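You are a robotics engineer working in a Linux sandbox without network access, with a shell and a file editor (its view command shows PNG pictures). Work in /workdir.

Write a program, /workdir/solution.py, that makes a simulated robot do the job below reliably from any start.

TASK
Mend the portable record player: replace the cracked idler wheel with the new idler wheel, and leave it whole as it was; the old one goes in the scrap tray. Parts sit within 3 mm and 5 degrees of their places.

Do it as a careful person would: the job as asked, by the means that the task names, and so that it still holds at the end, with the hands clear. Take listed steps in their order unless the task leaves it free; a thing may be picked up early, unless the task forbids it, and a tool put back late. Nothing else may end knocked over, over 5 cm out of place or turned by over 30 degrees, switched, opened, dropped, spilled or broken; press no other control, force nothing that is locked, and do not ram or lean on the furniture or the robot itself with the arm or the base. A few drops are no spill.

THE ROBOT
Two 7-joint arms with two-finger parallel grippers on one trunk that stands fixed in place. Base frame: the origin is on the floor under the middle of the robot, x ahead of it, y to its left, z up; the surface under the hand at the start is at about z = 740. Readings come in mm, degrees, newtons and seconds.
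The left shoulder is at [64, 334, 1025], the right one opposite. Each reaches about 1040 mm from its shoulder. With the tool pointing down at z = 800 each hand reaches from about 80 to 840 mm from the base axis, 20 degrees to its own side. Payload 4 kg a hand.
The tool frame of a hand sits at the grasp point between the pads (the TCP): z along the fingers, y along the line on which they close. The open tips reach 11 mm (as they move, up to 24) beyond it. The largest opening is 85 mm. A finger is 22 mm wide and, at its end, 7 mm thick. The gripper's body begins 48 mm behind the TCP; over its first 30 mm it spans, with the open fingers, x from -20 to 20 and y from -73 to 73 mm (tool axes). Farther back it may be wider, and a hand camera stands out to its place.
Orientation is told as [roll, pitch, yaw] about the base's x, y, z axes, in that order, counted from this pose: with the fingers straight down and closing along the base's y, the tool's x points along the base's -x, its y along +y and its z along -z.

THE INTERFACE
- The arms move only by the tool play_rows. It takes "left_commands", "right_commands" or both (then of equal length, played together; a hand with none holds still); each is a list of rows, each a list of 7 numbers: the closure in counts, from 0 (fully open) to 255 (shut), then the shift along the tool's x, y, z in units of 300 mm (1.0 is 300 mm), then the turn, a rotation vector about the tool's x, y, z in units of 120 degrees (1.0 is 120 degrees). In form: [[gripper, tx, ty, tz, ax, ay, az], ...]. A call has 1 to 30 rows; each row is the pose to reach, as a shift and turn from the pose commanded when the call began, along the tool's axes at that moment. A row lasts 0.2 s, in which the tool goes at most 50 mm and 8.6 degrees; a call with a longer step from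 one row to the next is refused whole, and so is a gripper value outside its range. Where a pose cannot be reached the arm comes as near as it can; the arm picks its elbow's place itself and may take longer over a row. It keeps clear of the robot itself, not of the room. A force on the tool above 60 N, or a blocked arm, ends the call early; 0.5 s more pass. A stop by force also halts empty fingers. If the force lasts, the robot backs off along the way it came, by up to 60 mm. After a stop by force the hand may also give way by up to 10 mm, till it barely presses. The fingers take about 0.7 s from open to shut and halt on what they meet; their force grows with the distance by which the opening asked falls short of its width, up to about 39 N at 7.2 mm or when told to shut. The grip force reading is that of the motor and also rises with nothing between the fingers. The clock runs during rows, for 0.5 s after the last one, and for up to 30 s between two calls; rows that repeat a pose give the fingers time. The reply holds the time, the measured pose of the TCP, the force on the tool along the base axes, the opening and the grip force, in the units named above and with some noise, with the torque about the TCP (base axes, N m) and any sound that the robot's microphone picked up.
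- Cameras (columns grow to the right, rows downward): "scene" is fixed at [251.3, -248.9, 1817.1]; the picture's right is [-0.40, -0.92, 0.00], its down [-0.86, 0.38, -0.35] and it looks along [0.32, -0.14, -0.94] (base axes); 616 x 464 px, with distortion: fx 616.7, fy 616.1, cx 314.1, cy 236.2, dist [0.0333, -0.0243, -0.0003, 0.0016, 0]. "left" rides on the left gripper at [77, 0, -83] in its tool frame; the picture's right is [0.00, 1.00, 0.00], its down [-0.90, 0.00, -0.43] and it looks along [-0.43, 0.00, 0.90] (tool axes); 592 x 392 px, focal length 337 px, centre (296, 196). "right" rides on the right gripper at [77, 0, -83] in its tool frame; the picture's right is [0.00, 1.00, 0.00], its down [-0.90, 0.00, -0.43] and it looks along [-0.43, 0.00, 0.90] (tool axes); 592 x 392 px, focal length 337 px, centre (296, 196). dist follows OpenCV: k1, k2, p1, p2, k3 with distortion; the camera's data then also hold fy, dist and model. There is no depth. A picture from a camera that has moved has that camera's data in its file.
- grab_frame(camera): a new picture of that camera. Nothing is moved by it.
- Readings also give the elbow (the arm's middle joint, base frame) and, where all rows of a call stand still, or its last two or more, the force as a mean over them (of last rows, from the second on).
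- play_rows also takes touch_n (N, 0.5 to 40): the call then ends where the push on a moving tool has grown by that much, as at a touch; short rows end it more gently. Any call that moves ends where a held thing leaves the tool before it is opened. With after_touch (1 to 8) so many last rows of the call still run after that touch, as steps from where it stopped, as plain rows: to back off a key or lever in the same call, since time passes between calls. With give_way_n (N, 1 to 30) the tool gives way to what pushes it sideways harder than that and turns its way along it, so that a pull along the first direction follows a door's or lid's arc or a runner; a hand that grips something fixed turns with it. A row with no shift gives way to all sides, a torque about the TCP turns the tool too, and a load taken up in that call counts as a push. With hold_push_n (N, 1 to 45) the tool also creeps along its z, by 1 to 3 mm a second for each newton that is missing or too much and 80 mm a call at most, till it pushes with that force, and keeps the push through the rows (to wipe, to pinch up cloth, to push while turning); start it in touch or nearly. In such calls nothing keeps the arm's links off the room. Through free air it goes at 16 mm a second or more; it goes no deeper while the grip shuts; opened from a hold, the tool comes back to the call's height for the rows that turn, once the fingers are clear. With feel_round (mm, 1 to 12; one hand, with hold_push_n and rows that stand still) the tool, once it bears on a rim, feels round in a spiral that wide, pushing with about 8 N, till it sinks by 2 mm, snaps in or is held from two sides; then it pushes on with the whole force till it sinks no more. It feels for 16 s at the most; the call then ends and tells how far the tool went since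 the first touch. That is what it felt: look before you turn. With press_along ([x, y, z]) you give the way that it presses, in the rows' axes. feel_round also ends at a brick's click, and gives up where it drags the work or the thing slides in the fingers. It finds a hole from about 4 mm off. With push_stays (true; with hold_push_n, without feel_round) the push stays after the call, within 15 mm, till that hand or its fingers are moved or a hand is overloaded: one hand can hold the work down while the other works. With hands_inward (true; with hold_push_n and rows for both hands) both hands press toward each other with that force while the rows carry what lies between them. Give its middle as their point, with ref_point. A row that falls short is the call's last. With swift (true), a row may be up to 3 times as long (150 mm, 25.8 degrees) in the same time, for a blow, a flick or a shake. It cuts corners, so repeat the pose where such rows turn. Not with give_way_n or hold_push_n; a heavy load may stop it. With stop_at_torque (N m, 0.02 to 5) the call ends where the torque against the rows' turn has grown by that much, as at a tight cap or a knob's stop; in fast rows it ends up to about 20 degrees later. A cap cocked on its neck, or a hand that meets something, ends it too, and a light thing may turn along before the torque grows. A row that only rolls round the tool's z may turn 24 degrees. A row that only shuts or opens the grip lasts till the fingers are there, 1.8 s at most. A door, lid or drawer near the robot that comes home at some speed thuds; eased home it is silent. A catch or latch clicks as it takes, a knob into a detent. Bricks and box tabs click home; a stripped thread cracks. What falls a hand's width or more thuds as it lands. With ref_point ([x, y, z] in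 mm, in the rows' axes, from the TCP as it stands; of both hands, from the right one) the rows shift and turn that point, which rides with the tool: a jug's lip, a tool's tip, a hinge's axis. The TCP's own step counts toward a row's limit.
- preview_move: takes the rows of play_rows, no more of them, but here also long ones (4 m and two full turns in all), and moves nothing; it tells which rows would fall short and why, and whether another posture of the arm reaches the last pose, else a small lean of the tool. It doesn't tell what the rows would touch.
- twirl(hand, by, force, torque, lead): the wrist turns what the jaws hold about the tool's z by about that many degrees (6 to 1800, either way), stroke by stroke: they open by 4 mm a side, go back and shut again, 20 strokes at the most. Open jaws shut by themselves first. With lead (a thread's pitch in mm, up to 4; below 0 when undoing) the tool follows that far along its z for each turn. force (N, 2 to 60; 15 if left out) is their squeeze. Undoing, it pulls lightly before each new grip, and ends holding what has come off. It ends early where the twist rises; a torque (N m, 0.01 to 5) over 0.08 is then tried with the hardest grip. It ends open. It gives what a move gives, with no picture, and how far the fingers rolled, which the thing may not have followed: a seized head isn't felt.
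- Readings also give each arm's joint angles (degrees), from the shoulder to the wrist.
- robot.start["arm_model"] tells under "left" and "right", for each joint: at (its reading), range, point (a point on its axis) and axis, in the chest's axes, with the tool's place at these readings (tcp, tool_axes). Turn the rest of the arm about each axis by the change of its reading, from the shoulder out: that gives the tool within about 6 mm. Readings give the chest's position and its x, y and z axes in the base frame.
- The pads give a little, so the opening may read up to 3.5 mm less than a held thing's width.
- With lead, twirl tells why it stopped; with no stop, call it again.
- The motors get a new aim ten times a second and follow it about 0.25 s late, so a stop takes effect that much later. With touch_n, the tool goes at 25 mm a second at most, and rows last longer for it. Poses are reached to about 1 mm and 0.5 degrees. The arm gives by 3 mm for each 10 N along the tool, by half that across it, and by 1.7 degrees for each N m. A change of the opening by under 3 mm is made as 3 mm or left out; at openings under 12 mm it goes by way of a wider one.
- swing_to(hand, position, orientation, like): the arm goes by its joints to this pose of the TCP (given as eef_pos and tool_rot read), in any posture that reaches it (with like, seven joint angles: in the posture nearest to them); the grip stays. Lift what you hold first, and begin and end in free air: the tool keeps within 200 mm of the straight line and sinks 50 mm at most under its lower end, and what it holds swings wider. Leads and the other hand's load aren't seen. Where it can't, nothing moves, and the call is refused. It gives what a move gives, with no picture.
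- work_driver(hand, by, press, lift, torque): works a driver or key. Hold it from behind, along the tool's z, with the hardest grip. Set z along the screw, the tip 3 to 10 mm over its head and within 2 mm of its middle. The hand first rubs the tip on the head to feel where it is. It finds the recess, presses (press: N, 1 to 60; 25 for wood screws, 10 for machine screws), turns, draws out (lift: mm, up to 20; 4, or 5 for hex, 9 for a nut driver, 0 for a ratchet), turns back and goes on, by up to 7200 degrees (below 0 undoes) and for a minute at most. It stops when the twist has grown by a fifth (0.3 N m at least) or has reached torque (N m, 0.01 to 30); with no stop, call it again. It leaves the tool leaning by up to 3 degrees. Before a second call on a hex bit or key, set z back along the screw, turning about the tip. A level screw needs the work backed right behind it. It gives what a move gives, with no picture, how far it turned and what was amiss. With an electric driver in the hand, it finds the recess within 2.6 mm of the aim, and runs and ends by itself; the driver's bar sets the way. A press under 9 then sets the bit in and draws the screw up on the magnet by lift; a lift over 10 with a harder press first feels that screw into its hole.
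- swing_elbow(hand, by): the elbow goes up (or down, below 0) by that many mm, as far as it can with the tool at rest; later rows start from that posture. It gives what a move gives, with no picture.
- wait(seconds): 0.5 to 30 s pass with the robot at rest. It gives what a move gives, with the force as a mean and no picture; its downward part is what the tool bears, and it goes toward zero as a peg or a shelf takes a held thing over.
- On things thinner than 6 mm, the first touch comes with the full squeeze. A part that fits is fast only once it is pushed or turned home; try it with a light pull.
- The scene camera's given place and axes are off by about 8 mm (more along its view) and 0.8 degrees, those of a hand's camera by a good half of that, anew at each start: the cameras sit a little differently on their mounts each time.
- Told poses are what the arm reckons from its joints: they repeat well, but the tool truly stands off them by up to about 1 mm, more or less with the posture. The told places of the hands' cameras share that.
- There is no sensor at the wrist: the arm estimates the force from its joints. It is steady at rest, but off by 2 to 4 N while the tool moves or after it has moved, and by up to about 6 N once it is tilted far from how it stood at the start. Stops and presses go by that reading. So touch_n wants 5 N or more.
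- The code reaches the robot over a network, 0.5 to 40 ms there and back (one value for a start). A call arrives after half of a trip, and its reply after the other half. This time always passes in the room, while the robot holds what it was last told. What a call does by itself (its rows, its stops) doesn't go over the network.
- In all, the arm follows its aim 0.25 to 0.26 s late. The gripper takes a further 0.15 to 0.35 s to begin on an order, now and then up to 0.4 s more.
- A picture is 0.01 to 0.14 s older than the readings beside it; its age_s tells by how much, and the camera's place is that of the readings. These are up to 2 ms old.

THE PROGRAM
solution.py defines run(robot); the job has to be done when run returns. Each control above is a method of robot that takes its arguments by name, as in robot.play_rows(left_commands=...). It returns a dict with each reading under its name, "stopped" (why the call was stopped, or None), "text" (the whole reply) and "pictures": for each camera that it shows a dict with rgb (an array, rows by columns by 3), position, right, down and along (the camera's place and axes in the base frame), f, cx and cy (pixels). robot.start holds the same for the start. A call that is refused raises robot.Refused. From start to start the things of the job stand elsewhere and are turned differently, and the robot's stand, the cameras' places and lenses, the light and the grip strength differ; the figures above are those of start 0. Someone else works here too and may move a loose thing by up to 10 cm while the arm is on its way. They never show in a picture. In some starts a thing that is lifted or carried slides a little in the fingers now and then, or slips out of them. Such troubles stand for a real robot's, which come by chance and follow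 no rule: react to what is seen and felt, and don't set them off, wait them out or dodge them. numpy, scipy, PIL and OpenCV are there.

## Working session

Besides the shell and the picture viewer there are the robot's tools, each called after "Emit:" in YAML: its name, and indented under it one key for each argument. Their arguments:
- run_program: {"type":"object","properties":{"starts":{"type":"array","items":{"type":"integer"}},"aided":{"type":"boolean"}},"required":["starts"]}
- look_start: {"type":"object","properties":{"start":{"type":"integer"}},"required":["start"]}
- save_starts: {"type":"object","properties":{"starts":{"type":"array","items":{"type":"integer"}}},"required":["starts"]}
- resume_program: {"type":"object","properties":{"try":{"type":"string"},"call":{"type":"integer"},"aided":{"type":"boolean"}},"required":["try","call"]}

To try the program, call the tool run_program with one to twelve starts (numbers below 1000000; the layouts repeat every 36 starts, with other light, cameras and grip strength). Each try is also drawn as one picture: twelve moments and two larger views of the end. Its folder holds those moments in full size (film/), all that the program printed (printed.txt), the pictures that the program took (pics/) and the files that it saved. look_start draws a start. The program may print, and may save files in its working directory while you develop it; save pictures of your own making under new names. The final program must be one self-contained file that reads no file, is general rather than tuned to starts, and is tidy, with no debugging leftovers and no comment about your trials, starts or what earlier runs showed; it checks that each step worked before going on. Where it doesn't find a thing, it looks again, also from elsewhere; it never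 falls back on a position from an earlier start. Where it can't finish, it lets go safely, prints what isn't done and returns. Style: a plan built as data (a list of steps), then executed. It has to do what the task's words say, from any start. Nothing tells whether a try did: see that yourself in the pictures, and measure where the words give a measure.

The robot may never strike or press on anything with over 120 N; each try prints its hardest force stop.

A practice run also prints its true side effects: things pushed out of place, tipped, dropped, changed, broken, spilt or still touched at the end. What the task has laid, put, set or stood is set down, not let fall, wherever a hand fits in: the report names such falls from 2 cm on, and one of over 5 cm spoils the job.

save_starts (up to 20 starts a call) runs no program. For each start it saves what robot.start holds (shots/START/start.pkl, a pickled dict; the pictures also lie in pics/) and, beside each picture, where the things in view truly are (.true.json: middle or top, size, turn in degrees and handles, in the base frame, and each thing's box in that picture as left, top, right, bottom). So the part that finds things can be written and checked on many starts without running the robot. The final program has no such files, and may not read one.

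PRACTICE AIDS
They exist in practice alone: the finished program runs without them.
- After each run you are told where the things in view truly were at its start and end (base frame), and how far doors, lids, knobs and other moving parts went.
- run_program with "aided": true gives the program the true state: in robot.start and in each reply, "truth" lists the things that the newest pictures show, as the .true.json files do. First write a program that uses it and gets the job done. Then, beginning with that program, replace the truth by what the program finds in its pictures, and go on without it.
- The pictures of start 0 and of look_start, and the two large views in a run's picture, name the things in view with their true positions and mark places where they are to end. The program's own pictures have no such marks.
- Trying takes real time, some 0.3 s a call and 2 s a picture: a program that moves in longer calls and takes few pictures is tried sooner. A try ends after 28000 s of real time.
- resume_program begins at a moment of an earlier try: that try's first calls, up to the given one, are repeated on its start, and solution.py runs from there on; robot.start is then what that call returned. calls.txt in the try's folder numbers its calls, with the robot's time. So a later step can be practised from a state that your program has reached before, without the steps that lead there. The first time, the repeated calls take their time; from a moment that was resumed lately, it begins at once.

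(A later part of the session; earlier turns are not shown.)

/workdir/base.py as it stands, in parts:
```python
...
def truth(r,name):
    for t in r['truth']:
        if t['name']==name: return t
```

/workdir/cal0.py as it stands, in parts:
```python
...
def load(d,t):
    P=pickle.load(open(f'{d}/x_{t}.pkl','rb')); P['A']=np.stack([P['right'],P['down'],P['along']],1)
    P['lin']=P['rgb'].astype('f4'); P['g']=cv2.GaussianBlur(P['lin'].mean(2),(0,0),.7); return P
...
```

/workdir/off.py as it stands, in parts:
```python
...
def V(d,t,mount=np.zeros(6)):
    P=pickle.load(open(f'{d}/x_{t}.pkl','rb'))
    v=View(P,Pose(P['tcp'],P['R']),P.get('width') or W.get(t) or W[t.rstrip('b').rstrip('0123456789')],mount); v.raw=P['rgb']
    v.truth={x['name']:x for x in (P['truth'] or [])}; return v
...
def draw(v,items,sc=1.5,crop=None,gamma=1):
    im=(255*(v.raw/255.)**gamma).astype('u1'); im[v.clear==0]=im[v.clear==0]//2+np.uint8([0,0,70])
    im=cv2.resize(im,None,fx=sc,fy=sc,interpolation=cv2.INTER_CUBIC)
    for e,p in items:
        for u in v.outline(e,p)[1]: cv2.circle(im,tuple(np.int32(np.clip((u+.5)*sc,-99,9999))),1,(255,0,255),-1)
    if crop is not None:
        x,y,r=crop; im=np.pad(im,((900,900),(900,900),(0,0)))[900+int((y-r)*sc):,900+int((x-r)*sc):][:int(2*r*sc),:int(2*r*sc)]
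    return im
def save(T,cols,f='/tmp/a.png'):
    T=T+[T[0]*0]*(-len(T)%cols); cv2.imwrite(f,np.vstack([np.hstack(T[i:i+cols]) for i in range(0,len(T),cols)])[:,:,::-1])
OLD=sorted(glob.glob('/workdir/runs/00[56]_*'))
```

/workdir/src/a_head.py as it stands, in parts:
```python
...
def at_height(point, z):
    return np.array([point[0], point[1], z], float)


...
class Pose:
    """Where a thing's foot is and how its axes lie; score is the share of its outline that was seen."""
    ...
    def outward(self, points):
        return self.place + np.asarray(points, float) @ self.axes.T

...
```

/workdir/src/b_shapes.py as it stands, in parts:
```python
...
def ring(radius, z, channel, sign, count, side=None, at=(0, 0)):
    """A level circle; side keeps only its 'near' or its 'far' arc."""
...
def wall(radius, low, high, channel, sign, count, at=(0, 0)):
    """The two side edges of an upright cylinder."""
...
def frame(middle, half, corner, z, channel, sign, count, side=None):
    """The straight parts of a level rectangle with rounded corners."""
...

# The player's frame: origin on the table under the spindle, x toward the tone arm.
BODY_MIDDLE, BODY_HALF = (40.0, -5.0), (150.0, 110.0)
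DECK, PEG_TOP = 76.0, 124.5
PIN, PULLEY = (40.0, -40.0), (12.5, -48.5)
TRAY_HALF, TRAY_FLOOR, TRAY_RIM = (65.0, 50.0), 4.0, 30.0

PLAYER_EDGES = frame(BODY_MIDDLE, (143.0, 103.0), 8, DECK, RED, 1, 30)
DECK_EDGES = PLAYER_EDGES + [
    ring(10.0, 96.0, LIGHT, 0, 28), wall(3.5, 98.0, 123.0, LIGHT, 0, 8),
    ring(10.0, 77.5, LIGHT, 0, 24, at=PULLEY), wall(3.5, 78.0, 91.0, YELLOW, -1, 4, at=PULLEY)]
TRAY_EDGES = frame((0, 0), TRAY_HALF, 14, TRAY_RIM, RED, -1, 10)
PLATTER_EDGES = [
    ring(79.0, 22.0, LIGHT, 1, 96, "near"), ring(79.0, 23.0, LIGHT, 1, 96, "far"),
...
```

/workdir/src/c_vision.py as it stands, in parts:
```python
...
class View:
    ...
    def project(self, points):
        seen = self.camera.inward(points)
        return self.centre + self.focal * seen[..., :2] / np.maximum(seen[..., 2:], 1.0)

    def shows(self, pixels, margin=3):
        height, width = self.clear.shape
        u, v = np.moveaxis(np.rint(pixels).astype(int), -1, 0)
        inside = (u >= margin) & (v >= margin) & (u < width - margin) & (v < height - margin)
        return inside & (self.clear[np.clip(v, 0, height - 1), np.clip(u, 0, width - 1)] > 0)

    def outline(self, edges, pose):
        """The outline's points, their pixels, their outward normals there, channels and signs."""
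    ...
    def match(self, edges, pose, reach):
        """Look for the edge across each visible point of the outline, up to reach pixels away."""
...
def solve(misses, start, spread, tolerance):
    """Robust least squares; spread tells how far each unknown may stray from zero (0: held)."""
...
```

```bash
cd /workdir; cat src/c_vision.py; cat off.py; cat t1.py
```

```text
# ---------------------------------------------------------------- vision

def box_points(x, y, z):
    return np.array([[a, b, c] for a in x for b in y for c in z], float)


def drum_points(radius, height):
    return np.array([radius * heading(a) + z * UP for a in range(0, 360, 15) for z in (0, height)])


class View:
    """A picture of the hand camera, with the hand's pose when it was taken."""

    def __init__(self, picture, tool, opening, mount):
        self.tool, self.opening = tool, opening
        self.told = Pose(np.array(picture["position"], float),
                         np.stack([picture[k] for k in ("right", "down", "along")], 1).astype(float))
        self.focal = np.array([picture["f"], picture.get("fy", picture["f"])], float)
        self.centre = np.array([picture["cx"], picture["cy"]], float) - 0.5
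        rgb = np.asarray(picture["rgb"], np.float32)
        if picture.get("dist") is not None:
            matrix = np.diag([*self.focal, 1.0])
            matrix[:2, 2] = self.centre
            rgb = cv2.undistort(rgb, matrix, np.array(picture["dist"], float))
        self.rgb = cv2.GaussianBlur(rgb, (0, 0), 0.7)
        r, g, b = np.moveaxis(self.rgb, 2, 0)
        self.channels = np.stack([(r + g + b) / 3, (r + g) / 2 - b, r - g])
        self.slope_cache = {}
        self.set_mount(mount)
        self.clear = np.ones(rgb.shape[:2], np.uint8)
        self.hide_fingers()

    def set_mount(self, mount):
        """Put the camera where it truly sits: a shift and a turn from its told pose."""
        self.camera = self.told.carry(Pose(np.array(mount[:3]), turn(mount[3:6])))

    def hide(self, points):
        hull = cv2.convexHull(np.int32(np.clip(self.project(points), -3000, 3000)))
        cv2.fillConvexPoly(self.clear, hull, 0)

    def hide_fingers(self):
        pad, tip = self.opening / 2, tip_reach(self.opening)
        for side in (1, -1):
            finger = np.vstack([box_points((-12, 12), (pad - 1.5, pad + 9), (tip + 2,)),
                                box_points((-15, 17), (pad - 1.5, pad + 23), (tip - 22, tip - 60))])
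            knuckle = box_points((-20, 21), (pad - 4, pad + 45), (tip - 44, tip - 70))
            for points in (finger, knuckle):
                self.hide(self.tool.outward(points * [1, side, 1]))

    def project(self, points):
        seen = self.camera.inward(points)
        return self.centre + self.focal * seen[..., :2] / np.maximum(seen[..., 2:], 1.0)

    def shows(self, pixels, margin=3):
        height, width = self.clear.shape
        u, v = np.moveaxis(np.rint(pixels).astype(int), -1, 0)
        inside = (u >= margin) & (v >= margin) & (u < width - margin) & (v < height - margin)
        return inside & (self.clear[np.clip(v, 0, height - 1), np.clip(u, 0, width - 1)] > 0)

    def outline(self, edges, pose):
        """The outline's points, their pixels, their outward normals there, channels and signs."""
        eye = pose.inward(self.camera.place)
        rows = np.vstack([piece(eye) for piece in edges])
        points = rows[:, :3]
        pixels, ahead, beyond = (self.project(pose.outward(points + step))
                                 for step in (0, 0.1 * rows[:, 3:6], 0.1 * rows[:, 6:9]))
        normals = unit((ahead - pixels)[:, ::-1] * [1, -1])
        normals *= np.where(((beyond - pixels) * normals).sum(1) < 0, -1, 1)[:, None]
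        return points, pixels, normals, rows[:, 9].astype(int), rows[:, 10]

    def slopes(self, grain):
        """Gradients of the channels that depend little on the light, none longer than one."""
        if grain not in self.slope_cache:
            r, g, b = np.moveaxis(np.log(cv2.GaussianBlur(self.rgb, (0, 0), 0.75 * grain) + 14), 2, 0)
            fields = []
            for image, faint in (((r + g + b) / 3, 0.05), ((r + g) / 2 - b, 0.03), (r - g, 0.02)):
                slope = np.stack(np.gradient(image)[::-1], -1) * grain
                fields.append(slope / np.sqrt((slope ** 2).sum(-1, keepdims=True) + faint ** 2))
            self.slope_cache[grain] = np.stack(fields)
        return self.slope_cache[grain]

    def match(self, edges, pose, reach):
        """Look for the edge across each visible point of the outline, up to reach pixels away."""
        everything = self.outline(edges, pose)
        visible = self.shows(everything[1])
        points, pixels, normals, channel, sign = (a[visible] for a in everything)
        steps = np.arange(-reach - 1.0, reach + 1.01, 0.5)
        probes = pixels[:, None] + steps[:, None] * normals[:, None]
        where = [np.broadcast_to(channel[:, None], probes.shape[:2]), probes[..., 1], probes[..., 0]]
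        values = map_coordinates(self.channels, where, order=1, mode="nearest")
        rise = values[:, 3:] - values[:, :-3]
        rise = np.where(sign[:, None] == 0, abs(rise), rise * sign[:, None])
        offsets = steps[:-3] + 0.75
        peaks = (rise[:, 1:-1] >= rise[:, :-2]) & (rise[:, 1:-1] > rise[:, 2:])
        merit = np.where(peaks, rise[:, 1:-1], 0) / (1 + (offsets[1:-1] / reach) ** 2)
        rows, best = np.arange(len(points)), merit.argmax(1) + 1
        before, top, after = (rise[rows, best + k] for k in (-1, 0, 1))
        shift = offsets[best] + 0.25 * (before - after) / np.minimum(before - 2 * top + after, -1e-6)
        where = [np.zeros(len(points)), pixels[:, 1], pixels[:, 0]]
        brightness = map_coordinates(self.channels, where, order=1, mode="nearest")
        found = (merit.max(1) > 0) & (top > 2.5 + 0.03 * brightness)
        spots = pixels + shift[:, None] * normals
        return Match(self, points[found], spots[found], normals[found], len(points), len(visible))


@dataclass
class Match:
    """Points of an outline, paired with the edge spots found for them in a view."""
    view: View
    points: np.ndarray
    spots: np.ndarray
    normals: np.ndarray
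    visible: int
    total: int

    def misses(self, pose):
        return ((self.view.project(pose.outward(self.points)) - self.spots) * self.normals).sum(1)


def solve(misses, start, spread, tolerance):
    """Robust least squares; spread tells how far each unknown may stray from zero (0: held)."""
    values, free = np.array(start, float), np.flatnonzero(spread)
    stiffness = np.diag(1 / np.asarray(spread, float)[free] ** 2)
    for _ in range(4):
        now = misses(values)
        slopes = np.stack([(misses(values + 0.01 * np.eye(len(values))[k]) - now) / 0.01 for k in free], 1)
        weighted = slopes.T / (1 + (now / tolerance) ** 2) ** 2
        values[free] -= np.linalg.solve(weighted @ slopes + stiffness, weighted @ now + stiffness @ values[free])
    return values


SLIDE = (30, 30, 0, 0, 0, 0)           # freedoms of a fit: shifts, then turns
SLIDE_AND_TURN = (30, 30, 0, 0, 0, 10)
SHIFT = (30, 30, 30, 0, 0, 0)
SHIFT_AND_TIP = (30, 30, 30, 10, 10, 0)


def fit(views, edges, guess, freedoms=SLIDE, reach=6):
    """The pose near the guess at which the outline lies best on the edges of the views."""
    change = np.zeros(6)
    for span in (reach, max(reach / 2, 3), 3, 2):
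        matches = [view.match(edges, guess.nudged(change), span) for view in views]
        change = solve(lambda c: np.concatenate([m.misses(guess.nudged(c)) for m in matches]),
                       change, freedoms, span / 2)
    pose = guess.nudged(change)
    hits = sum((abs(m.misses(pose)) < 1.2).sum() for m in matches)
    pose.score = hits / max(sum(m.visible for m in matches), 0.5 * matches[0].total)
    return pose


def scan(view, edges, middle, radius, turns=(np.eye(3),), grain=1.5, keep=4):
    """The most promising poses of an outline in a level square round middle."""
    slopes, best = view.slopes(grain), []
    height, width = view.clear.shape
    count = int(np.ceil(radius / 60))
    half = radius / count
    middles = (2 * np.arange(count) + 1 - count) * half
    for tile in middle + box_points(middles, middles, (0,)):
        pixel = view.project(tile)
        scale = np.linalg.norm(tile - view.camera.place) / view.focal[0]
        if (abs(pixel - view.centre) > view.centre + 1.5 * half / scale + 60).any():
            continue
        steps = np.linspace(-half, half, int(2 * half / (0.9 * grain * scale)) + 2)
        shifts = np.stack([*np.meshgrid(steps, steps), np.zeros((len(steps),) * 2)], -1).reshape(-1, 3)
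        for axes in turns:
            pose = Pose(tile, axes)
            points, _, normals, channel, sign = view.outline(edges, pose)
            pixels = view.project(pose.outward(points) + shifts[:, None])
            visible = view.shows(pixels)
            u, v = np.moveaxis(np.clip(np.rint(pixels).astype(int), 0, [width - 1, height - 1]), -1, 0)
            agreement = (slopes[channel, v, u] * normals).sum(-1) * sign * visible
            scores = agreement.sum(1) / np.maximum(visible.sum(1), 0.7 * len(points))
            best.append(Pose(tile + shifts[scores.argmax()], axes, scores.max()))
    chosen = []
    for pose in sorted(best, key=lambda p: -p.score):
        if len(chosen) < keep and all(gap(pose.place, other.place) > 10 for other in chosen):
            chosen.append(pose)
    return chosen


def yaws(low, high, step):
    return [turn(angle * UP) for angle in np.arange(low, high, step)]


def calibrate(views, platter, height_spread=0.0):
    """The camera's mount and the platter's pose, from views of the platter from several sides."""
    values = np.zeros(9)

    def misses(v):
        for view in views:
            view.set_mount(v[:6])
        return np.concatenate([m.misses(Pose(platter.place + v[6:])) for m in matches])

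    own_poses = []
    for view in views:
        view.set_mount(values[:6])
        rough = scan(view, PLATTER_EDGES, platter.place, 20, grain=4, keep=1)
        own_poses.append(fit([view], PLATTER_EDGES, (rough or [platter])[0], SHIFT_AND_TIP, 14))
    matches = [view.match(PLATTER_EDGES, pose, 2) for view, pose in zip(views, own_poses) if pose.score > 0.5]
    if len(matches) < len(views) - 1:
        raise Trouble("the platter shows too badly to check the camera on it")
    for tolerance in (30, 5, 1.5, 1.0):
        values = solve(misses, values, (6, 6, 6, 0.4, 0.4, 0.4, 30, 30, height_spread), tolerance)
    if np.median(abs(misses(values))) > 0.8:
        raise Trouble("the views of the platter disagree")
    return values[:6], Pose(platter.place + values[6:])


import glob,pickle,time,sys
exec(''.join(open(f).read() for f in sorted(glob.glob('/workdir/src/[abc]_*.py'))))
np.set_printoptions(suppress=True,linewidth=220,precision=2)
W={'s':85,'c':85,'cap0':45,'cap1':21.5,'cap2':21.5,'cap3':50,'cap4':50,'pl':60,'pl3':37,'o':60,'o5':43,'o6':43,'o7':43,'t0':43,'t':54,'p':64,'w':64,'w3':43,'w4':43,'w5':43,'w6':43,'w7':43,'w8':60,'w9':60,'q0':60,'q':37,'q5':60,'r0':45,'r':21.5,'r5':45,'r6':45}
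def V(d,t,mount=np.zeros(6)):
    P=pickle.load(open(f'{d}/x_{t}.pkl','rb'))
    v=View(P,Pose(P['tcp'],P['R']),P.get('width') or W.get(t) or W[t.rstrip('b').rstrip('0123456789')],mount); v.raw=P['rgb']
    v.truth={x['name']:x for x in (P['truth'] or [])}; return v
def foot(v,n):
    t=v.truth[n]; return np.array([*t['centre'][:2],t['foot_top_z'][0]])
def draw(v,items,sc=1.5,crop=None,gamma=1):
    im=(255*(v.raw/255.)**gamma).astype('u1'); im[v.clear==0]=im[v.clear==0]//2+np.uint8([0,0,70])
    im=cv2.resize(im,None,fx=sc,fy=sc,interpolation=cv2.INTER_CUBIC)
    for e,p in items:
        for u in v.outline(e,p)[1]: cv2.circle(im,tuple(np.int32(np.clip((u+.5)*sc,-99,9999))),1,(255,0,255),-1)
    if crop is not None:
        x,y,r=crop; im=np.pad(im,((900,900),(900,900),(0,0)))[900+int((y-r)*sc):,900+int((x-r)*sc):][:int(2*r*sc),:int(2*r*sc)]
    return im
def save(T,cols,f='/tmp/a.png'):
    T=T+[T[0]*0]*(-len(T)%cols); cv2.imwrite(f,np.vstack([np.hstack(T[i:i+cols]) for i in range(0,len(T),cols)])[:,:,::-1])
OLD=sorted(glob.glob('/workdir/runs/00[56]_*'))
from off import *
cal={};T=[]
for d in OLD:
    vs=[V(d,f'c{k}') for k in range(7)]; t0=time.time()
    m,p=calibrate(vs,Pose(foot(vs[0],'silver platter')))
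    yaw=vs[0].truth['portable record player']['yaw']
    pl=scan(vs[0],PLAYER_EDGES,at_height(p.place,740),6,yaws(-180,180,2),grain=2.5,keep=1)[0]
    q=fit(vs,PLAYER_EDGES,pl,SLIDE_AND_TURN,8)
    print(d[-7:],m,p.place-foot(vs[0],'silver platter'),'yaw',yaw,pl.yaw,round(pl.score,2),round(q.yaw,2),q.place-p.place,q.score,round(time.time()-t0,1))
    cal[d]=(m,p,Pose(at_height(p.place,740),q.axes))
pickle.dump({d:(m,p.place,q.axes) for d,(m,p,q) in cal.items()},open('cal3.pkl','wb'))
d=OLD[0]; m,p,q=cal[d]
T=[draw(V(d,t,m),[(DECK_EDGES,q)]) for t in ('p0','p1','p1b','w5','s1','r2')]
save(T,2)
```

```bash
cd /workdir; cat base.py; cat e3.py
```

```text
import numpy as np, cv2, pickle, json
from scipy.spatial.transform import Rotation as Rot
R0=np.diag([-1.,1,-1])
def ori(yaw=0,pitch=0,roll=0): return Rot.from_euler('xyz',[roll,pitch,yaw],degrees=True).as_matrix()@R0
class Arm:
    def __init__(s,robot,hand='right'):
        s.r=robot; s.h=hand; s.last=robot.start; s.g=0; s.n=0
    @property
    def p(s): return np.array(s.last[s.h+'_eef_pos'])
    @property
    def R(s):
        r=s.last[s.h+'_tool_rot']; return ori(r[2],r[1],r[0])
    @property
    def F(s): return np.array(s.last[s.h+'_contact_force'])
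    def show(s,tag=''):
        l=s.last;h=s.h
        print(tag,'t',l['clock'],l[h+'_eef_pos'],l[h+'_tool_rot'],'F',l[h+'_contact_force'],'T',l[h+'_ft_torque'],'w',l[h+'_gripper_width'],l[h+'_gripper_force'],'stop',(l['stopped'] or '')[:70],[x for x in l['text'].split('\n') if not x.startswith(('left','right','chest','clock','stopped'))])
    def play(s,rows,**k):
        s.last=s.r.play_rows(**{s.h+'_commands':[[float(x) for x in r] for r in rows]},**k); return s.last
    def go(s,p=None,R=None,step=40,hold=0,**k):
        p=s.p if p is None else np.array(p,float); R=s.R if R is None else R
        d=s.R.T@(p-s.p); w=Rot.from_matrix(s.R.T@R).as_rotvec(degrees=True)
        n=int(max(1,np.ceil(np.linalg.norm(d)/step),np.ceil(np.linalg.norm(w)/8)))
        n=min(n,30-hold)
        rows=[[s.g,*(d*i/n/300),*(w*i/n/120)] for i in range(1,n+1)]
        return s.play(rows+[rows[-1]]*hold,**k)
    def rel(s,d,step=40,hold=0,**k): return s.go(s.p+np.array(d),None,step,hold,**k)
    def grip(s,g,n=2):
        s.g=g; return s.play([[g,0,0,0,0,0,0]]*n)
    def pic(s,tag,cam=None):
        cam=cam or s.h
        r=s.r.grab_frame(camera=cam); P=r['pictures'][cam]
        P=dict(P); P['tcp']=s.p; P['R']=s.R; P['truth']=r.get('truth')
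        pickle.dump(P,open(f'x_{tag}.pkl','wb')); cv2.imwrite(f'x_{tag}.png',P['rgb'][:,:,::-1]); return r
def truth(r,name):
    for t in r['truth']:
        if t['name']==name: return t
def G(w): return (85-w)/85*255
def run(robot):
    a=Arm(robot); l=Arm(robot,'left')
    T={t['name']:t for t in robot.start['truth']}
    def upd(r):
        for t in r['truth']:
            if t['name'] in T and T[t['name']].get('centre')!=t.get('centre'): print('   truth',t['name'],t.get('centre'),t.get('tilt'))
            T[t['name']]=t
    def pic(t): upd(a.pic(t))
    def C(n): return np.array(T[n].get('centre',T[n].get('top')))
    def fine(p,R):
        a.go(p,R)
        for i in range(3):
            if np.linalg.norm(a.p-p)<.35: break
            a.go(p,R)
    l.go([l.p[0],l.p[1]+60,1150]); l.go([400,420,1150]); l.show('left'); a.last=l.last
    a.go([a.p[0],a.p[1],1120])
    for k,y in enumerate((-700,-420,-120)):
        a.go([430,y,1120],ori(0 if k<2 else 15)); a.show('survey'); pic(f's{k}')
    c=C('spindle cap'); psi=T['portable record player']['yaw']+170
    for k,(yaw,z,dx,dy,pit) in enumerate([(0,980,0,0,0),(0,900,0,0,0),(90,900,0,0,0),(90,980,0,0,0),(180,940,0,0,0),(135,930,-40,40,0),(45,930,40,40,0),(0,900,-30,0,-25)]):
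        a.go([c[0]+dx,c[1]+dy,z],ori(yaw,pit)); a.show('cal'); pic(f'c{k}')
    R=ori(psi); a.g=G(45)
    a.go([c[0],c[1],910],R); fine([c[0],c[1],880],R); pic('cap0'); a.grip(255); a.show('grip')
    a.rel([0,0,25],step=2); a.show('pull'); pic('cap1')
    w=C('new idler wheel')
    capspot=np.array([w[0]-50,w[1]+130]); plspot=np.array([w[0]-125,w[1]+40])
    a.go([*capspot,905]); a.go([*capspot,775]); pic('cap2'); a.rel([0,0,-15],step=1.5,touch_n=6); a.show('capdown')
    a.grip(G(50)); a.rel([0,0,20]); pic('cap3'); a.rel([0,0,50]); pic('cap4')
    a.go([*capspot,910]); a.g=G(60); a.go([c[0],c[1],910],R); pic('pl0'); a.go([c[0],c[1],910],ori(psi+90)); pic('pl1');a.go([c[0],c[1],900],R)
    fine([c[0],c[1],864],R); pic('pl2'); a.grip(255); a.show('grip'); a.rel([0,0,60],step=6); a.show(); pic('pl3')
    a.go([*plspot,924],R,step=25); a.go([*plspot,795],R); a.rel([0,0,-15],step=1.5,touch_n=6); a.show('pldown')
    a.grip(G(60)); a.rel([0,0,40]); pic('pl4'); a.go([*plspot,920])
    a.go([c[0],c[1],940],R); pic('o0'); o=C('cracked idler wheel')
    a.go([o[0],o[1],890],ori(psi+90)); pic('o1'); a.go([o[0],o[1],890],ori(psi-45)); pic('o1b');a.go([o[0],o[1],890],R); pic('o2')
    a.go([o[0],o[1],865],R); pic('o3'); fine([o[0],o[1],841.5],R); pic('o4'); a.grip(255); a.show('grip'); pic('o5')
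    for i in range(4): a.rel([0,0,3],step=1.5); a.show('pull')
    a.rel([0,0,30]); pic('o6'); a.rel([0,0,40]); pic('o7')
    t=C('idler scrap'); d=t[:2]-[60,-330]; az=np.arctan2(d[1],d[0]); 
    Rt=Rot.from_rotvec(np.radians(18)*np.array([np.sin(az),-np.cos(az),0])).as_matrix()@ori(np.degrees(az)+180)
    a.go([*(t[:2]-d*.15),920],Rt); a.go([t[0],t[1],850],Rt); a.show('tray'); pic('t0'); a.go([t[0],t[1],785],Rt); a.rel([0,0,-25],step=1.5,touch_n=6); a.show('tray down')
    a.grip(G(54)); a.rel([0,0,50]); pic('t1'); a.go([*(t[:2]-d*.15),920],Rt); pic('t2')
    a.g=G(64); a.go([o[0],o[1],920],R); pic('p0'); a.go([o[0],o[1],880],ori(psi+90)); pic('p1'); a.go([o[0],o[1],880],ori(psi-45)); pic('p1b'); a.go([o[0],o[1],865],R); pic('p2'); a.go([o[0],o[1],920],R)
    Rw=ori(T['portable record player']['yaw']+180)
    a.go([w[0],w[1],920],Rw); pic('w0'); w=C('new idler wheel'); a.go([w[0],w[1],830],Rw); pic('w1'); w=C('new idler wheel'); a.go([w[0],w[1],790],Rw); pic('w2')
    fine([w[0],w[1],763.5],Rw); a.grip(255); a.show('grip'); pic('w3'); a.go([w[0],w[1],900],Rw); pic('w4'); a.go([o[0],o[1],900],R); pic('w5')
    off=C('new idler wheel')[:2]-a.p[:2]; print('off',off)
    fine([o[0],o[1],860],R); pic('w6')
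    for i in range(12):
        a.rel([0,0,-2],step=1); a.show('ins')
        if a.F[2]>22: break
    pic('w7'); a.grip(G(60)); a.rel([0,0,25]); pic('w8'); a.rel([0,0,50]); pic('w9')
    a.go([*plspot,920],R); pic('q0'); p=C('silver platter'); a.go([p[0],p[1],820],R); fine([p[0],p[1],786],R); a.grip(255); a.show('grip'); a.go([p[0],p[1],924],R,step=20); pic('q1')
    a.go([c[0]*.4+p[0]*.6,c[1]*.4+p[1]*.6,924],R,step=25); pic('q2')
    a.go([c[0],c[1],924],R,step=25); fine([c[0],c[1],900],R); pic('q3')
    for i in range(14):
        a.rel([0,0,-3],step=1.5); a.show('ins')
        if a.F[2]>12: break
    pic('q4'); a.grip(G(60)); a.rel([0,0,50]); pic('q5'); a.g=G(45)
    a.go([*capspot,915],R); pic('r0'); p=C('spindle cap'); a.go([p[0],p[1],800],R); fine([p[0],p[1],767],R); a.grip(255); a.show('grip'); a.go([p[0],p[1],915],R); pic('r1')
    a.go([c[0],c[1],915],R); pic('r2'); fine([c[0],c[1],897],R); pic('r3')
    for i in range(16):
        a.rel([0,0,-2],step=1); a.show('ins')
        if a.F[2]>38: break
    pic('r4'); a.grip(G(45)); a.rel([0,0,30]); pic('r5'); a.rel([0,0,100]); pic('r6')
```

```bash
cd /workdir; python3 - <<'E'
from off import *
d=OLD[1]; cal=pickle.load(open('cal3.pkl','rb')); m,p,ax=cal[d]
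T=[cv2.resize(V(d,t,m).raw,None,fx=1.3,fy=1.3) for t in ('p0','p1','p1b','p2','o0','o2')]
save(T,2)
v=V(d,'p0'); 
for k,t in v.truth.items(): print(t)
E
```

```text
{'name': 'portable record player', 'centre': [559.0, -484.0, 801.0], 'size': [300.0, 220.0, 123.0], 'yaw': -118.0, 'tilt': 0, 'foot_top_z': [740.0, 863.0]}
{'name': 'new idler wheel', 'centre': [634.0, -217.0, 746.0], 'size': [44.0, 44.0, 13.0], 'yaw': 16.0, 'tilt': 0, 'foot_top_z': [740.0, 753.0]}
{'name': 'silver platter', 'centre': [509.0, -179.0, 757.0], 'size': [171.0, 171.0, 34.0], 'yaw': -118.0, 'tilt': 0, 'foot_top_z': [740.0, 774.0]}
{'name': 'spindle cap', 'centre': [584.0, -87.0, 748.0], 'size': [22.0, 21.0, 17.0], 'yaw': -118.0, 'tilt': 0, 'foot_top_z': [740.0, 757.0]}
{'name': 'idler scrap', 'top': [618.0, -836.0, 744.0], 'size': [124.0, 94.0], 'yaw': -60.0}
{'name': 'leaflet', 'centre': [890.0, -436.0, 873.0], 'size': [420.0, 193.0, 265.0], 'yaw': -96.0, 'tilt': 0, 'foot_top_z': [740.0, 1005.0]}
{'name': 'scrap tray', 'centre': [618.0, -836.0, 755.0], 'size': [130.0, 100.0, 30.0], 'yaw': -60.0, 'tilt': 0, 'foot_top_z': [740.0, 770.0]}
```

View /tmp/a.png

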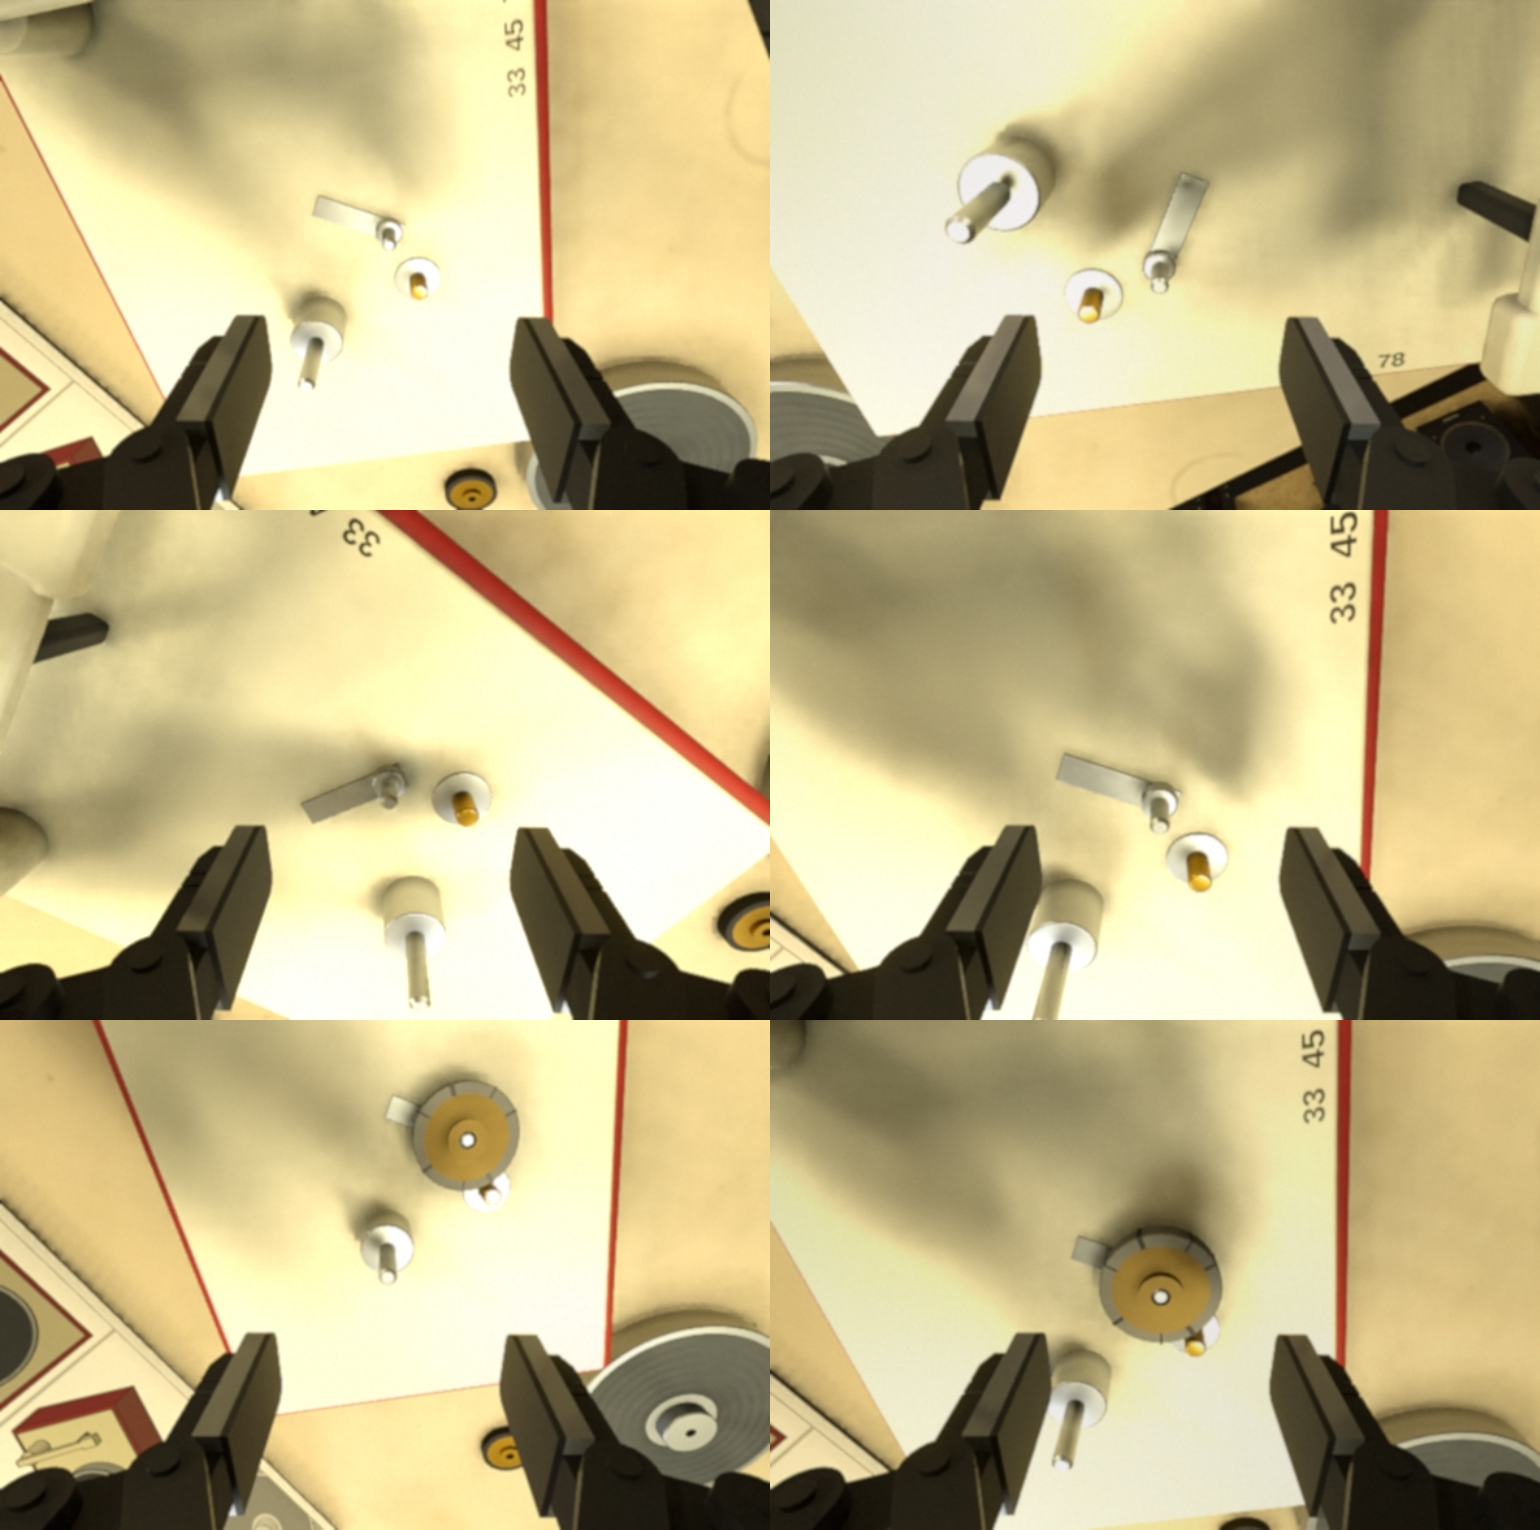

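```bash
cd /workdir; cat > t2.py <<'E'
from off import *
cal=pickle.load(open('cal3.pkl','rb'))
VS={d:{t:V(d,t,cal[d][0]) for t in ('c0','c1','c2','c3','c4','c5','c6','p0','p1','p1b','p2','o0','o1','o1b','o2','o3','w8','w9','pl0','pl1')} for d in OLD}
def dims(make,x0,tags,reach=5,name=''):
    out=[]
    for d in OLD:
        m,p,ax=cal[d]; P=Pose(at_height(p,740),ax); x=np.array(x0,float)
        for r in (reach,3,2,2):
            data=[]
            for t in tags:
                v=VS[d][t]; full=v.outline(make(x),P); vis=v.shows(full[1])
                M=v.match(make(x),P,r)
                # index of matched points
                idx=[np.argmin(np.abs(full[0]-q).sum(1)) for q in M.points]
                data.append((v,M,np.array(idx,int),len(full[0])))
            def mis(dx):
                res=[]
                for v,M,idx,n in data:
                    pts=v.outline(make(x+dx),P)[0]
                    if len(pts)!=n: res.append(np.zeros(len(idx))); continue
                    res.append(((v.project(P.outward(pts[idx]))-M.spots)*M.normals).sum(1))
                return np.concatenate(res)
            dx=solve(mis,np.zeros(len(x)),np.full(len(x),10.),r/2); e=mis(dx); x=x+dx
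        out.append(x); print(name,d[-7:],x,len(e),np.median(abs(e)).round(2))
    print('   median',np.median(out,0))
if __name__=='__main__':
    C=('c0','c1','c2','c3','c4','c5','c6','p0','p1','p1b','p2','o0')
    dims(lambda x:frame(x[:2],x[2:4],12,x[4],RED,1,30),(40,-5,140,100,76),C,name='cream')
    dims(lambda x:frame(x[:2],x[2:4],20,x[4],RED,-1,30,'far'),(40,-5,150,110,74),C,8,name='redfar')
E
python3 t2.py
```

```text
cream _start0 [ 40.02  -5.26 142.69 102.67  72.3 ] 506 0.2
cream _start1 [ 40.14  -4.68 143.25 102.92  71.63] 500 0.29
cream start16 [ 39.78  -5.13 141.17 101.44  74.35] 456 0.49
cream _start2 [ 39.6   -4.95 141.87 102.18  73.03] 547 0.27
cream _start3 [ 40.01  -5.02 141.94 101.75  73.63] 531 0.38
cream _start5 [ 40.07  -5.14 142.64 102.55  72.22] 532 0.44
cream _start9 [ 40.11  -4.85 142.28 102.03  73.03] 592 0.19
   median [ 40.02  -5.02 142.28 102.18  73.03]
redfar _start0 [ 55.06  -5.46 164.4  109.41  65.67] 416 0.4
redfar _start1 [ 45.35  -4.59 154.06 108.36  67.6 ] 388 0.34
redfar start16 [ 40.04  -5.36 148.16 107.97  68.21] 426 0.35
redfar _start2 [ 59.02  -5.03 166.72 107.54  68.94] 418 0.28
redfar _start3 [ 39.79  -4.95 148.08 108.23  68.16] 506 0.47
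redfar _start5 [ 47.27  -4.89 156.2  108.82  66.95] 430 0.31
redfar _start9 [ 53.12  -4.72 162.1  108.91  66.46] 470 0.29
   median [ 47.27  -4.95 156.2  108.36  67.6 ]
```

```bash
cd /workdir; python3 - <<'E'
from off import *
cal=pickle.load(open('cal3.pkl','rb'))
T=[]
for d in OLD:
    m,p,ax=cal[d]; P=Pose(at_height(p,740),ax)
    for t in ('p1','p1b','p2'):
        v=V(d,t,m); c=v.project(P.outward([22,-28,90]))
        T.append(draw(v,[],2.0,(c[0],c[1],125)))
save(T[:12],3)
save(T[12:],3,'/tmp/b.png')
E
```

```text
(no output)
```

View /tmp/b.png

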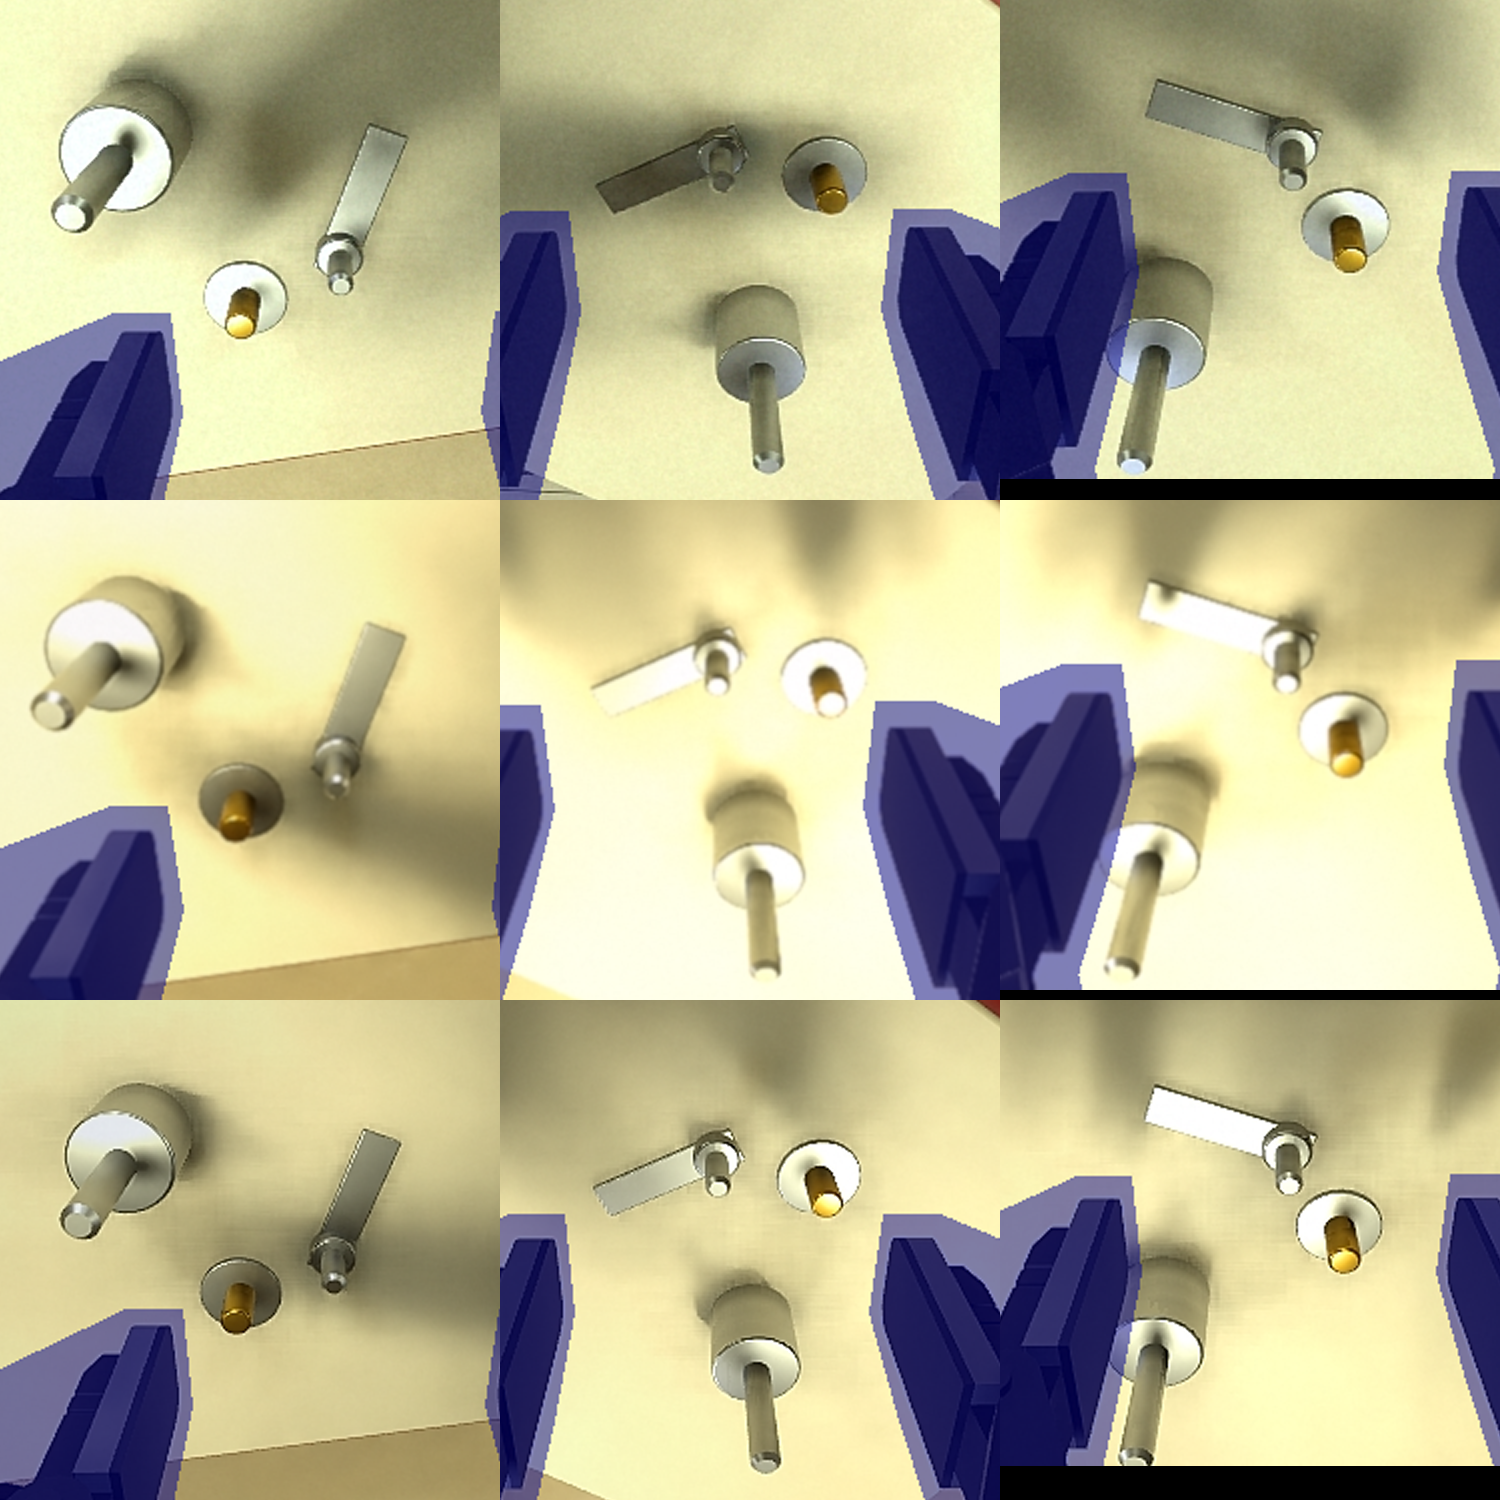

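```bash
cd /workdir; cat > t3.py <<'E'
from t2 import *
B=('p0','p1','p1b','p2')
dims(lambda x:[ring(x[2],x[3],LIGHT,0,36,at=x[:2])],(0,0,11,95),B+('o1','o2','w9'),3,'boss')
dims(lambda x:[ring(x[2],x[3],LIGHT,0,36,at=x[:2])],(12.5,-48.5,11,75),B,4,'pulleybase')
dims(lambda x:[wall(x[2],100,121,LIGHT,0,8,at=x[:2])],(0,0,3.5),B+('o1','o2','w9'),3,'spindle')
dims(lambda x:[wall(x[2],77,88,YELLOW,-1,6,at=x[:2])],(12.5,-48.5,3.8),B,3,'pulley')
dims(lambda x:[ring(x[2],x[3],LIGHT,0,20,at=x[:2])],(40,-40,5.8,79),B,3,'collar')
dims(lambda x:[ring(x[2],x[3],LIGHT,-1,14,at=x[:2])],(40,-40,2.2,92),B,3,'pintop')
dims(lambda x:[ring(x[2],x[3],LIGHT,-1,14,at=x[:2])],(0,0,2.6,124.5),B,3,'spindletop')
dims(lambda x:[ring(x[2],x[3],YELLOW,-1,48,at=x[:2])],(40,-40,17.5,88),('o0','o1','o1b','o2','o3'),4,'oldbrass')
dims(lambda x:[ring(x[2],x[3],YELLOW,-1,48,at=x[:2])],(40,-40,17.5,88),('w8','w9'),4,'newbrass')
E
python3 t3.py
```

```text
boss _start0 [-0.02 -0.92 11.21 95.74] 222 0.39
boss _start1 [ 0.59 -0.23 11.15 95.49] 169 0.43
boss start16 [ 0.02  1.1  11.27 95.26] 197 0.41
boss _start2 [-0.4   0.47 11.2  94.96] 195 0.42
boss _start3 [-0.33 -0.11 11.75 94.86] 205 0.61
boss _start5 [-0.05  0.54 11.49 96.03] 185 0.32
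boss _start9 [ 0.07  0.26 11.32 95.65] 193 0.51
   median [-0.02  0.26 11.27 95.49]
pulleybase _start0 [ 14.18 -49.75  10.66  77.1 ] 141 0.34
pulleybase _start1 [ 13.72 -49.12  10.53  76.32] 105 0.38
pulleybase start16 [ 13.79 -47.94  10.61  76.45] 132 0.46
pulleybase _start2 [ 13.61 -48.51  10.7   76.41] 136 0.4
pulleybase _start3 [ 13.13 -49.48  11.01  75.22] 139 0.55
pulleybase _start5 [ 12.99 -48.46  10.67  76.3 ] 116 0.45
pulleybase _start9 [ 13.6  -48.64  10.53  75.74] 140 0.41
   median [ 13.61 -48.64  10.66  76.32]
spindle _start0 [ 0.2  -0.84  3.48] 109 0.32
spindle _start1 [ 0.34 -0.47  3.29] 112 0.29
spindle start16 [0.04 1.4  3.43] 109 0.34
spindle _start2 [0.13 0.78 3.47] 112 0.21
spindle _start3 [-0.76 -0.39  3.59] 110 0.33
spindle _start5 [-0.33  0.76  3.39] 108 0.26
spindle _start9 [0.   0.34 3.57] 104 0.23
   median [0.04 0.34 3.47]
pulley _start0 [ 13.52 -50.05   3.6 ] 48 0.27
pulley _start1 [ 13.75 -49.39   3.51] 48 0.25
pulley start16 [ 13.27 -47.9    3.57] 48 0.3
pulley _start2 [ 13.09 -48.43   3.48] 48 0.35
pulley _start3 [ 13.18 -49.86   3.7 ] 47 0.25
pulley _start5 [ 12.73 -48.22   3.68] 46 0.34
pulley _start9 [ 13.38 -48.66   3.77] 48 0.23
   median [ 13.27 -48.66   3.6 ]
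collar _start0 [ 40.53 -40.6    5.52  80.4 ] 79 0.38
collar _start1 [ 40.73 -39.98   5.38  80.29] 71 0.56
collar start16 [ 39.96 -38.69   5.61  79.75] 77 0.39
collar _start2 [ 40.19 -39.35   5.56  78.92] 76 0.68
collar _start3 [ 40.37 -40.29   5.62  79.18] 78 0.75
collar _start5 [ 39.27 -39.44   5.69  79.77] 73 0.51
collar _start9 [ 40.25 -39.78   5.14  79.58] 76 0.39
   median [ 40.25 -39.78   5.56  79.75]
pintop _start0 [ 40.17 -40.82   1.93  92.54] 42 0.14
pintop _start1 [ 40.52 -40.23   1.83  92.62] 39 0.31
pintop start16 [ 39.65 -38.5    1.97  90.88] 43 0.42
pintop _start2 [ 39.54 -39.1    2.02  90.89] 43 0.32
pintop _start3 [ 39.76 -40.6    1.84  91.18] 45 0.45
pintop _start5 [ 40.06 -39.68   1.96  92.9 ] 46 0.27
pintop _start9 [ 40.24 -39.84   1.94  92.42] 43 0.23
   median [ 40.06 -39.84   1.94  92.42]
spindletop _start0 [  0.13  -0.94   2.45 123.95] 34 0.17
spindletop _start1 [  0.51  -0.61   2.19 123.84] 27 0.48
spindletop start16 [ -0.24   1.38   2.47 123.44] 29 0.29
spindletop _start2 [ -0.25   0.73   2.48 123.47] 38 0.34
spindletop _start3 [ -0.63  -0.27   2.27 123.06] 29 0.19
spindletop _start5 [ -0.43   0.76   2.39 123.56] 35 0.4
spindletop _start9 [ -0.05   0.43   2.3  123.17] 34 0.24
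   median [ -0.24   0.43   2.39 123.47]
oldbrass _start0 [ 40.18 -40.71  17.39  88.72] 240 0.19
oldbrass _start1 [ 40.06 -40.3   17.34  88.59] 240 0.27
oldbrass start16 [ 40.24 -38.91  17.37  88.7 ] 237 0.39
oldbrass _start2 [ 40.17 -39.52  17.39  88.59] 240 0.32
oldbrass _start3 [ 39.5  -40.88  17.56  87.37] 234 0.66
oldbrass _start5 [ 39.53 -39.8   17.39  88.42] 240 0.37
oldbrass _start9 [ 40.04 -39.89  17.41  88.52] 240 0.2
   median [ 40.06 -39.89  17.39  88.59]
newbrass _start0 [ 39.49 -40.83  17.99  86.75] 92 0.25
newbrass _start1 [ 39.69 -40.2   17.65  88.84] 96 0.22
newbrass start16 [ 40.49 -38.13  17.86  88.51] 78 0.39
newbrass _start2 [ 39.61 -38.97  17.67  88.44] 96 0.19
newbrass _start3 [ 39.4  -41.49  17.74  86.85] 96 0.1
newbrass _start5 [ 37.31 -38.37  18.78  84.05] 48 0.17
newbrass _start9 [ 37.76 -38.56  18.48  84.73] 86 0.34
   median [ 39.49 -38.97  17.86  86.85]
```

```bash
cd /workdir; python3 - <<'E'
import re
s=open('src/b_shapes.py').read()
a=s.index("# The player's frame"); b=s.index("TRAY_EDGES")
s=s[:a]+'''# The player's frame: origin on the table under the spindle, x toward the tone arm.
BODY_MIDDLE, BODY_HALF = (40.0, -5.0), (150.0, 110.0)
DECK, ARM_TOP = 75.0, 124.0
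PIN, PULLEY = (40.0, -40.0), (13.4, -48.8)
TRAY_HALF, TRAY_FLOOR, TRAY_RIM = (65.0, 50.0), 4.0, 30.0

PLAYER_EDGES = frame(BODY_MIDDLE, (142.3, 102.2), 10, 73.0, RED, 1, 24)
SPINDLE_EDGES = [
    ring(11.25, 95.5, LIGHT, 0, 28), wall(3.47, 99.0, 122.0, LIGHT, 0, 10), ring(2.4, 123.5, LIGHT, -1, 10),
    ring(10.65, 76.3, LIGHT, 0, 28, at=PULLEY), wall(3.6, 77.0, 88.0, YELLOW, -1, 6, at=PULLEY)]
PIN_EDGES = [ring(5.55, 79.7, LIGHT, 0, 16, at=PIN), ring(1.95, 92.2, LIGHT, -1, 10, at=PIN)]
'''+s[b:]
open('src/b_shapes.py','w').write(s)
E
python3 - <<'E'
import sys; sys.path.insert(0,'/workdir')
from off import *
cal=pickle.load(open('/workdir/cal3.pkl','rb'))
T=[]
for d in OLD[:5]:
    T+=[cv2.resize(V(d,t).raw,None,fx=.85,fy=.85) for t in ('s0','s1','s2')]
save(T,3)
import pickle
S=pickle.load(open('/workdir/shots/0/start.pkl','rb'))
for j in S['arm_model']['right']['joints'] if 'joints' in S['arm_model']['right'] else [S['arm_model']['right']]: print(j)
E
```

```text
{'at': [-3.12, 5.54, 30.71, 84.44, -2.83, 90.79, -146.34], 'range': [[-175.0, 175.0], [-126.0, 126.0], [-175.0, 175.0], [2.0, 145.0], [-175.0, 175.0], [-117.0, 117.0], [-175.0, 175.0]], 'point': [[60.0, -330.0, -128.4], [59.7, -335.4, 0.0], [79.6, -342.8, 209.4], [103.5, -338.6, 418.5], [280.4, -448.9, 421.1], [368.7, -507.5, 422.5], [368.8, -507.3, 255.1]], 'axis': [[0.0, 0.0, 1.0], [0.0544, 0.9985, 0.0], [-0.0964, 0.0053, -0.9953], [0.5543, 0.8308, -0.0493], [-0.8322, 0.5544, -0.0139], [0.5544, 0.8322, 0.0], [-0.0002, 0.0001, 1.0]], 'slides': [False, False, False, False, False, False, False], 'tcp': [368.8, -507.3, 113.0], 'tool_axes': [[-1.0, 0.0002, -0.0002], [0.0002, 1.0, -0.0001], [0.0002, -0.0001, -1.0]]}
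```

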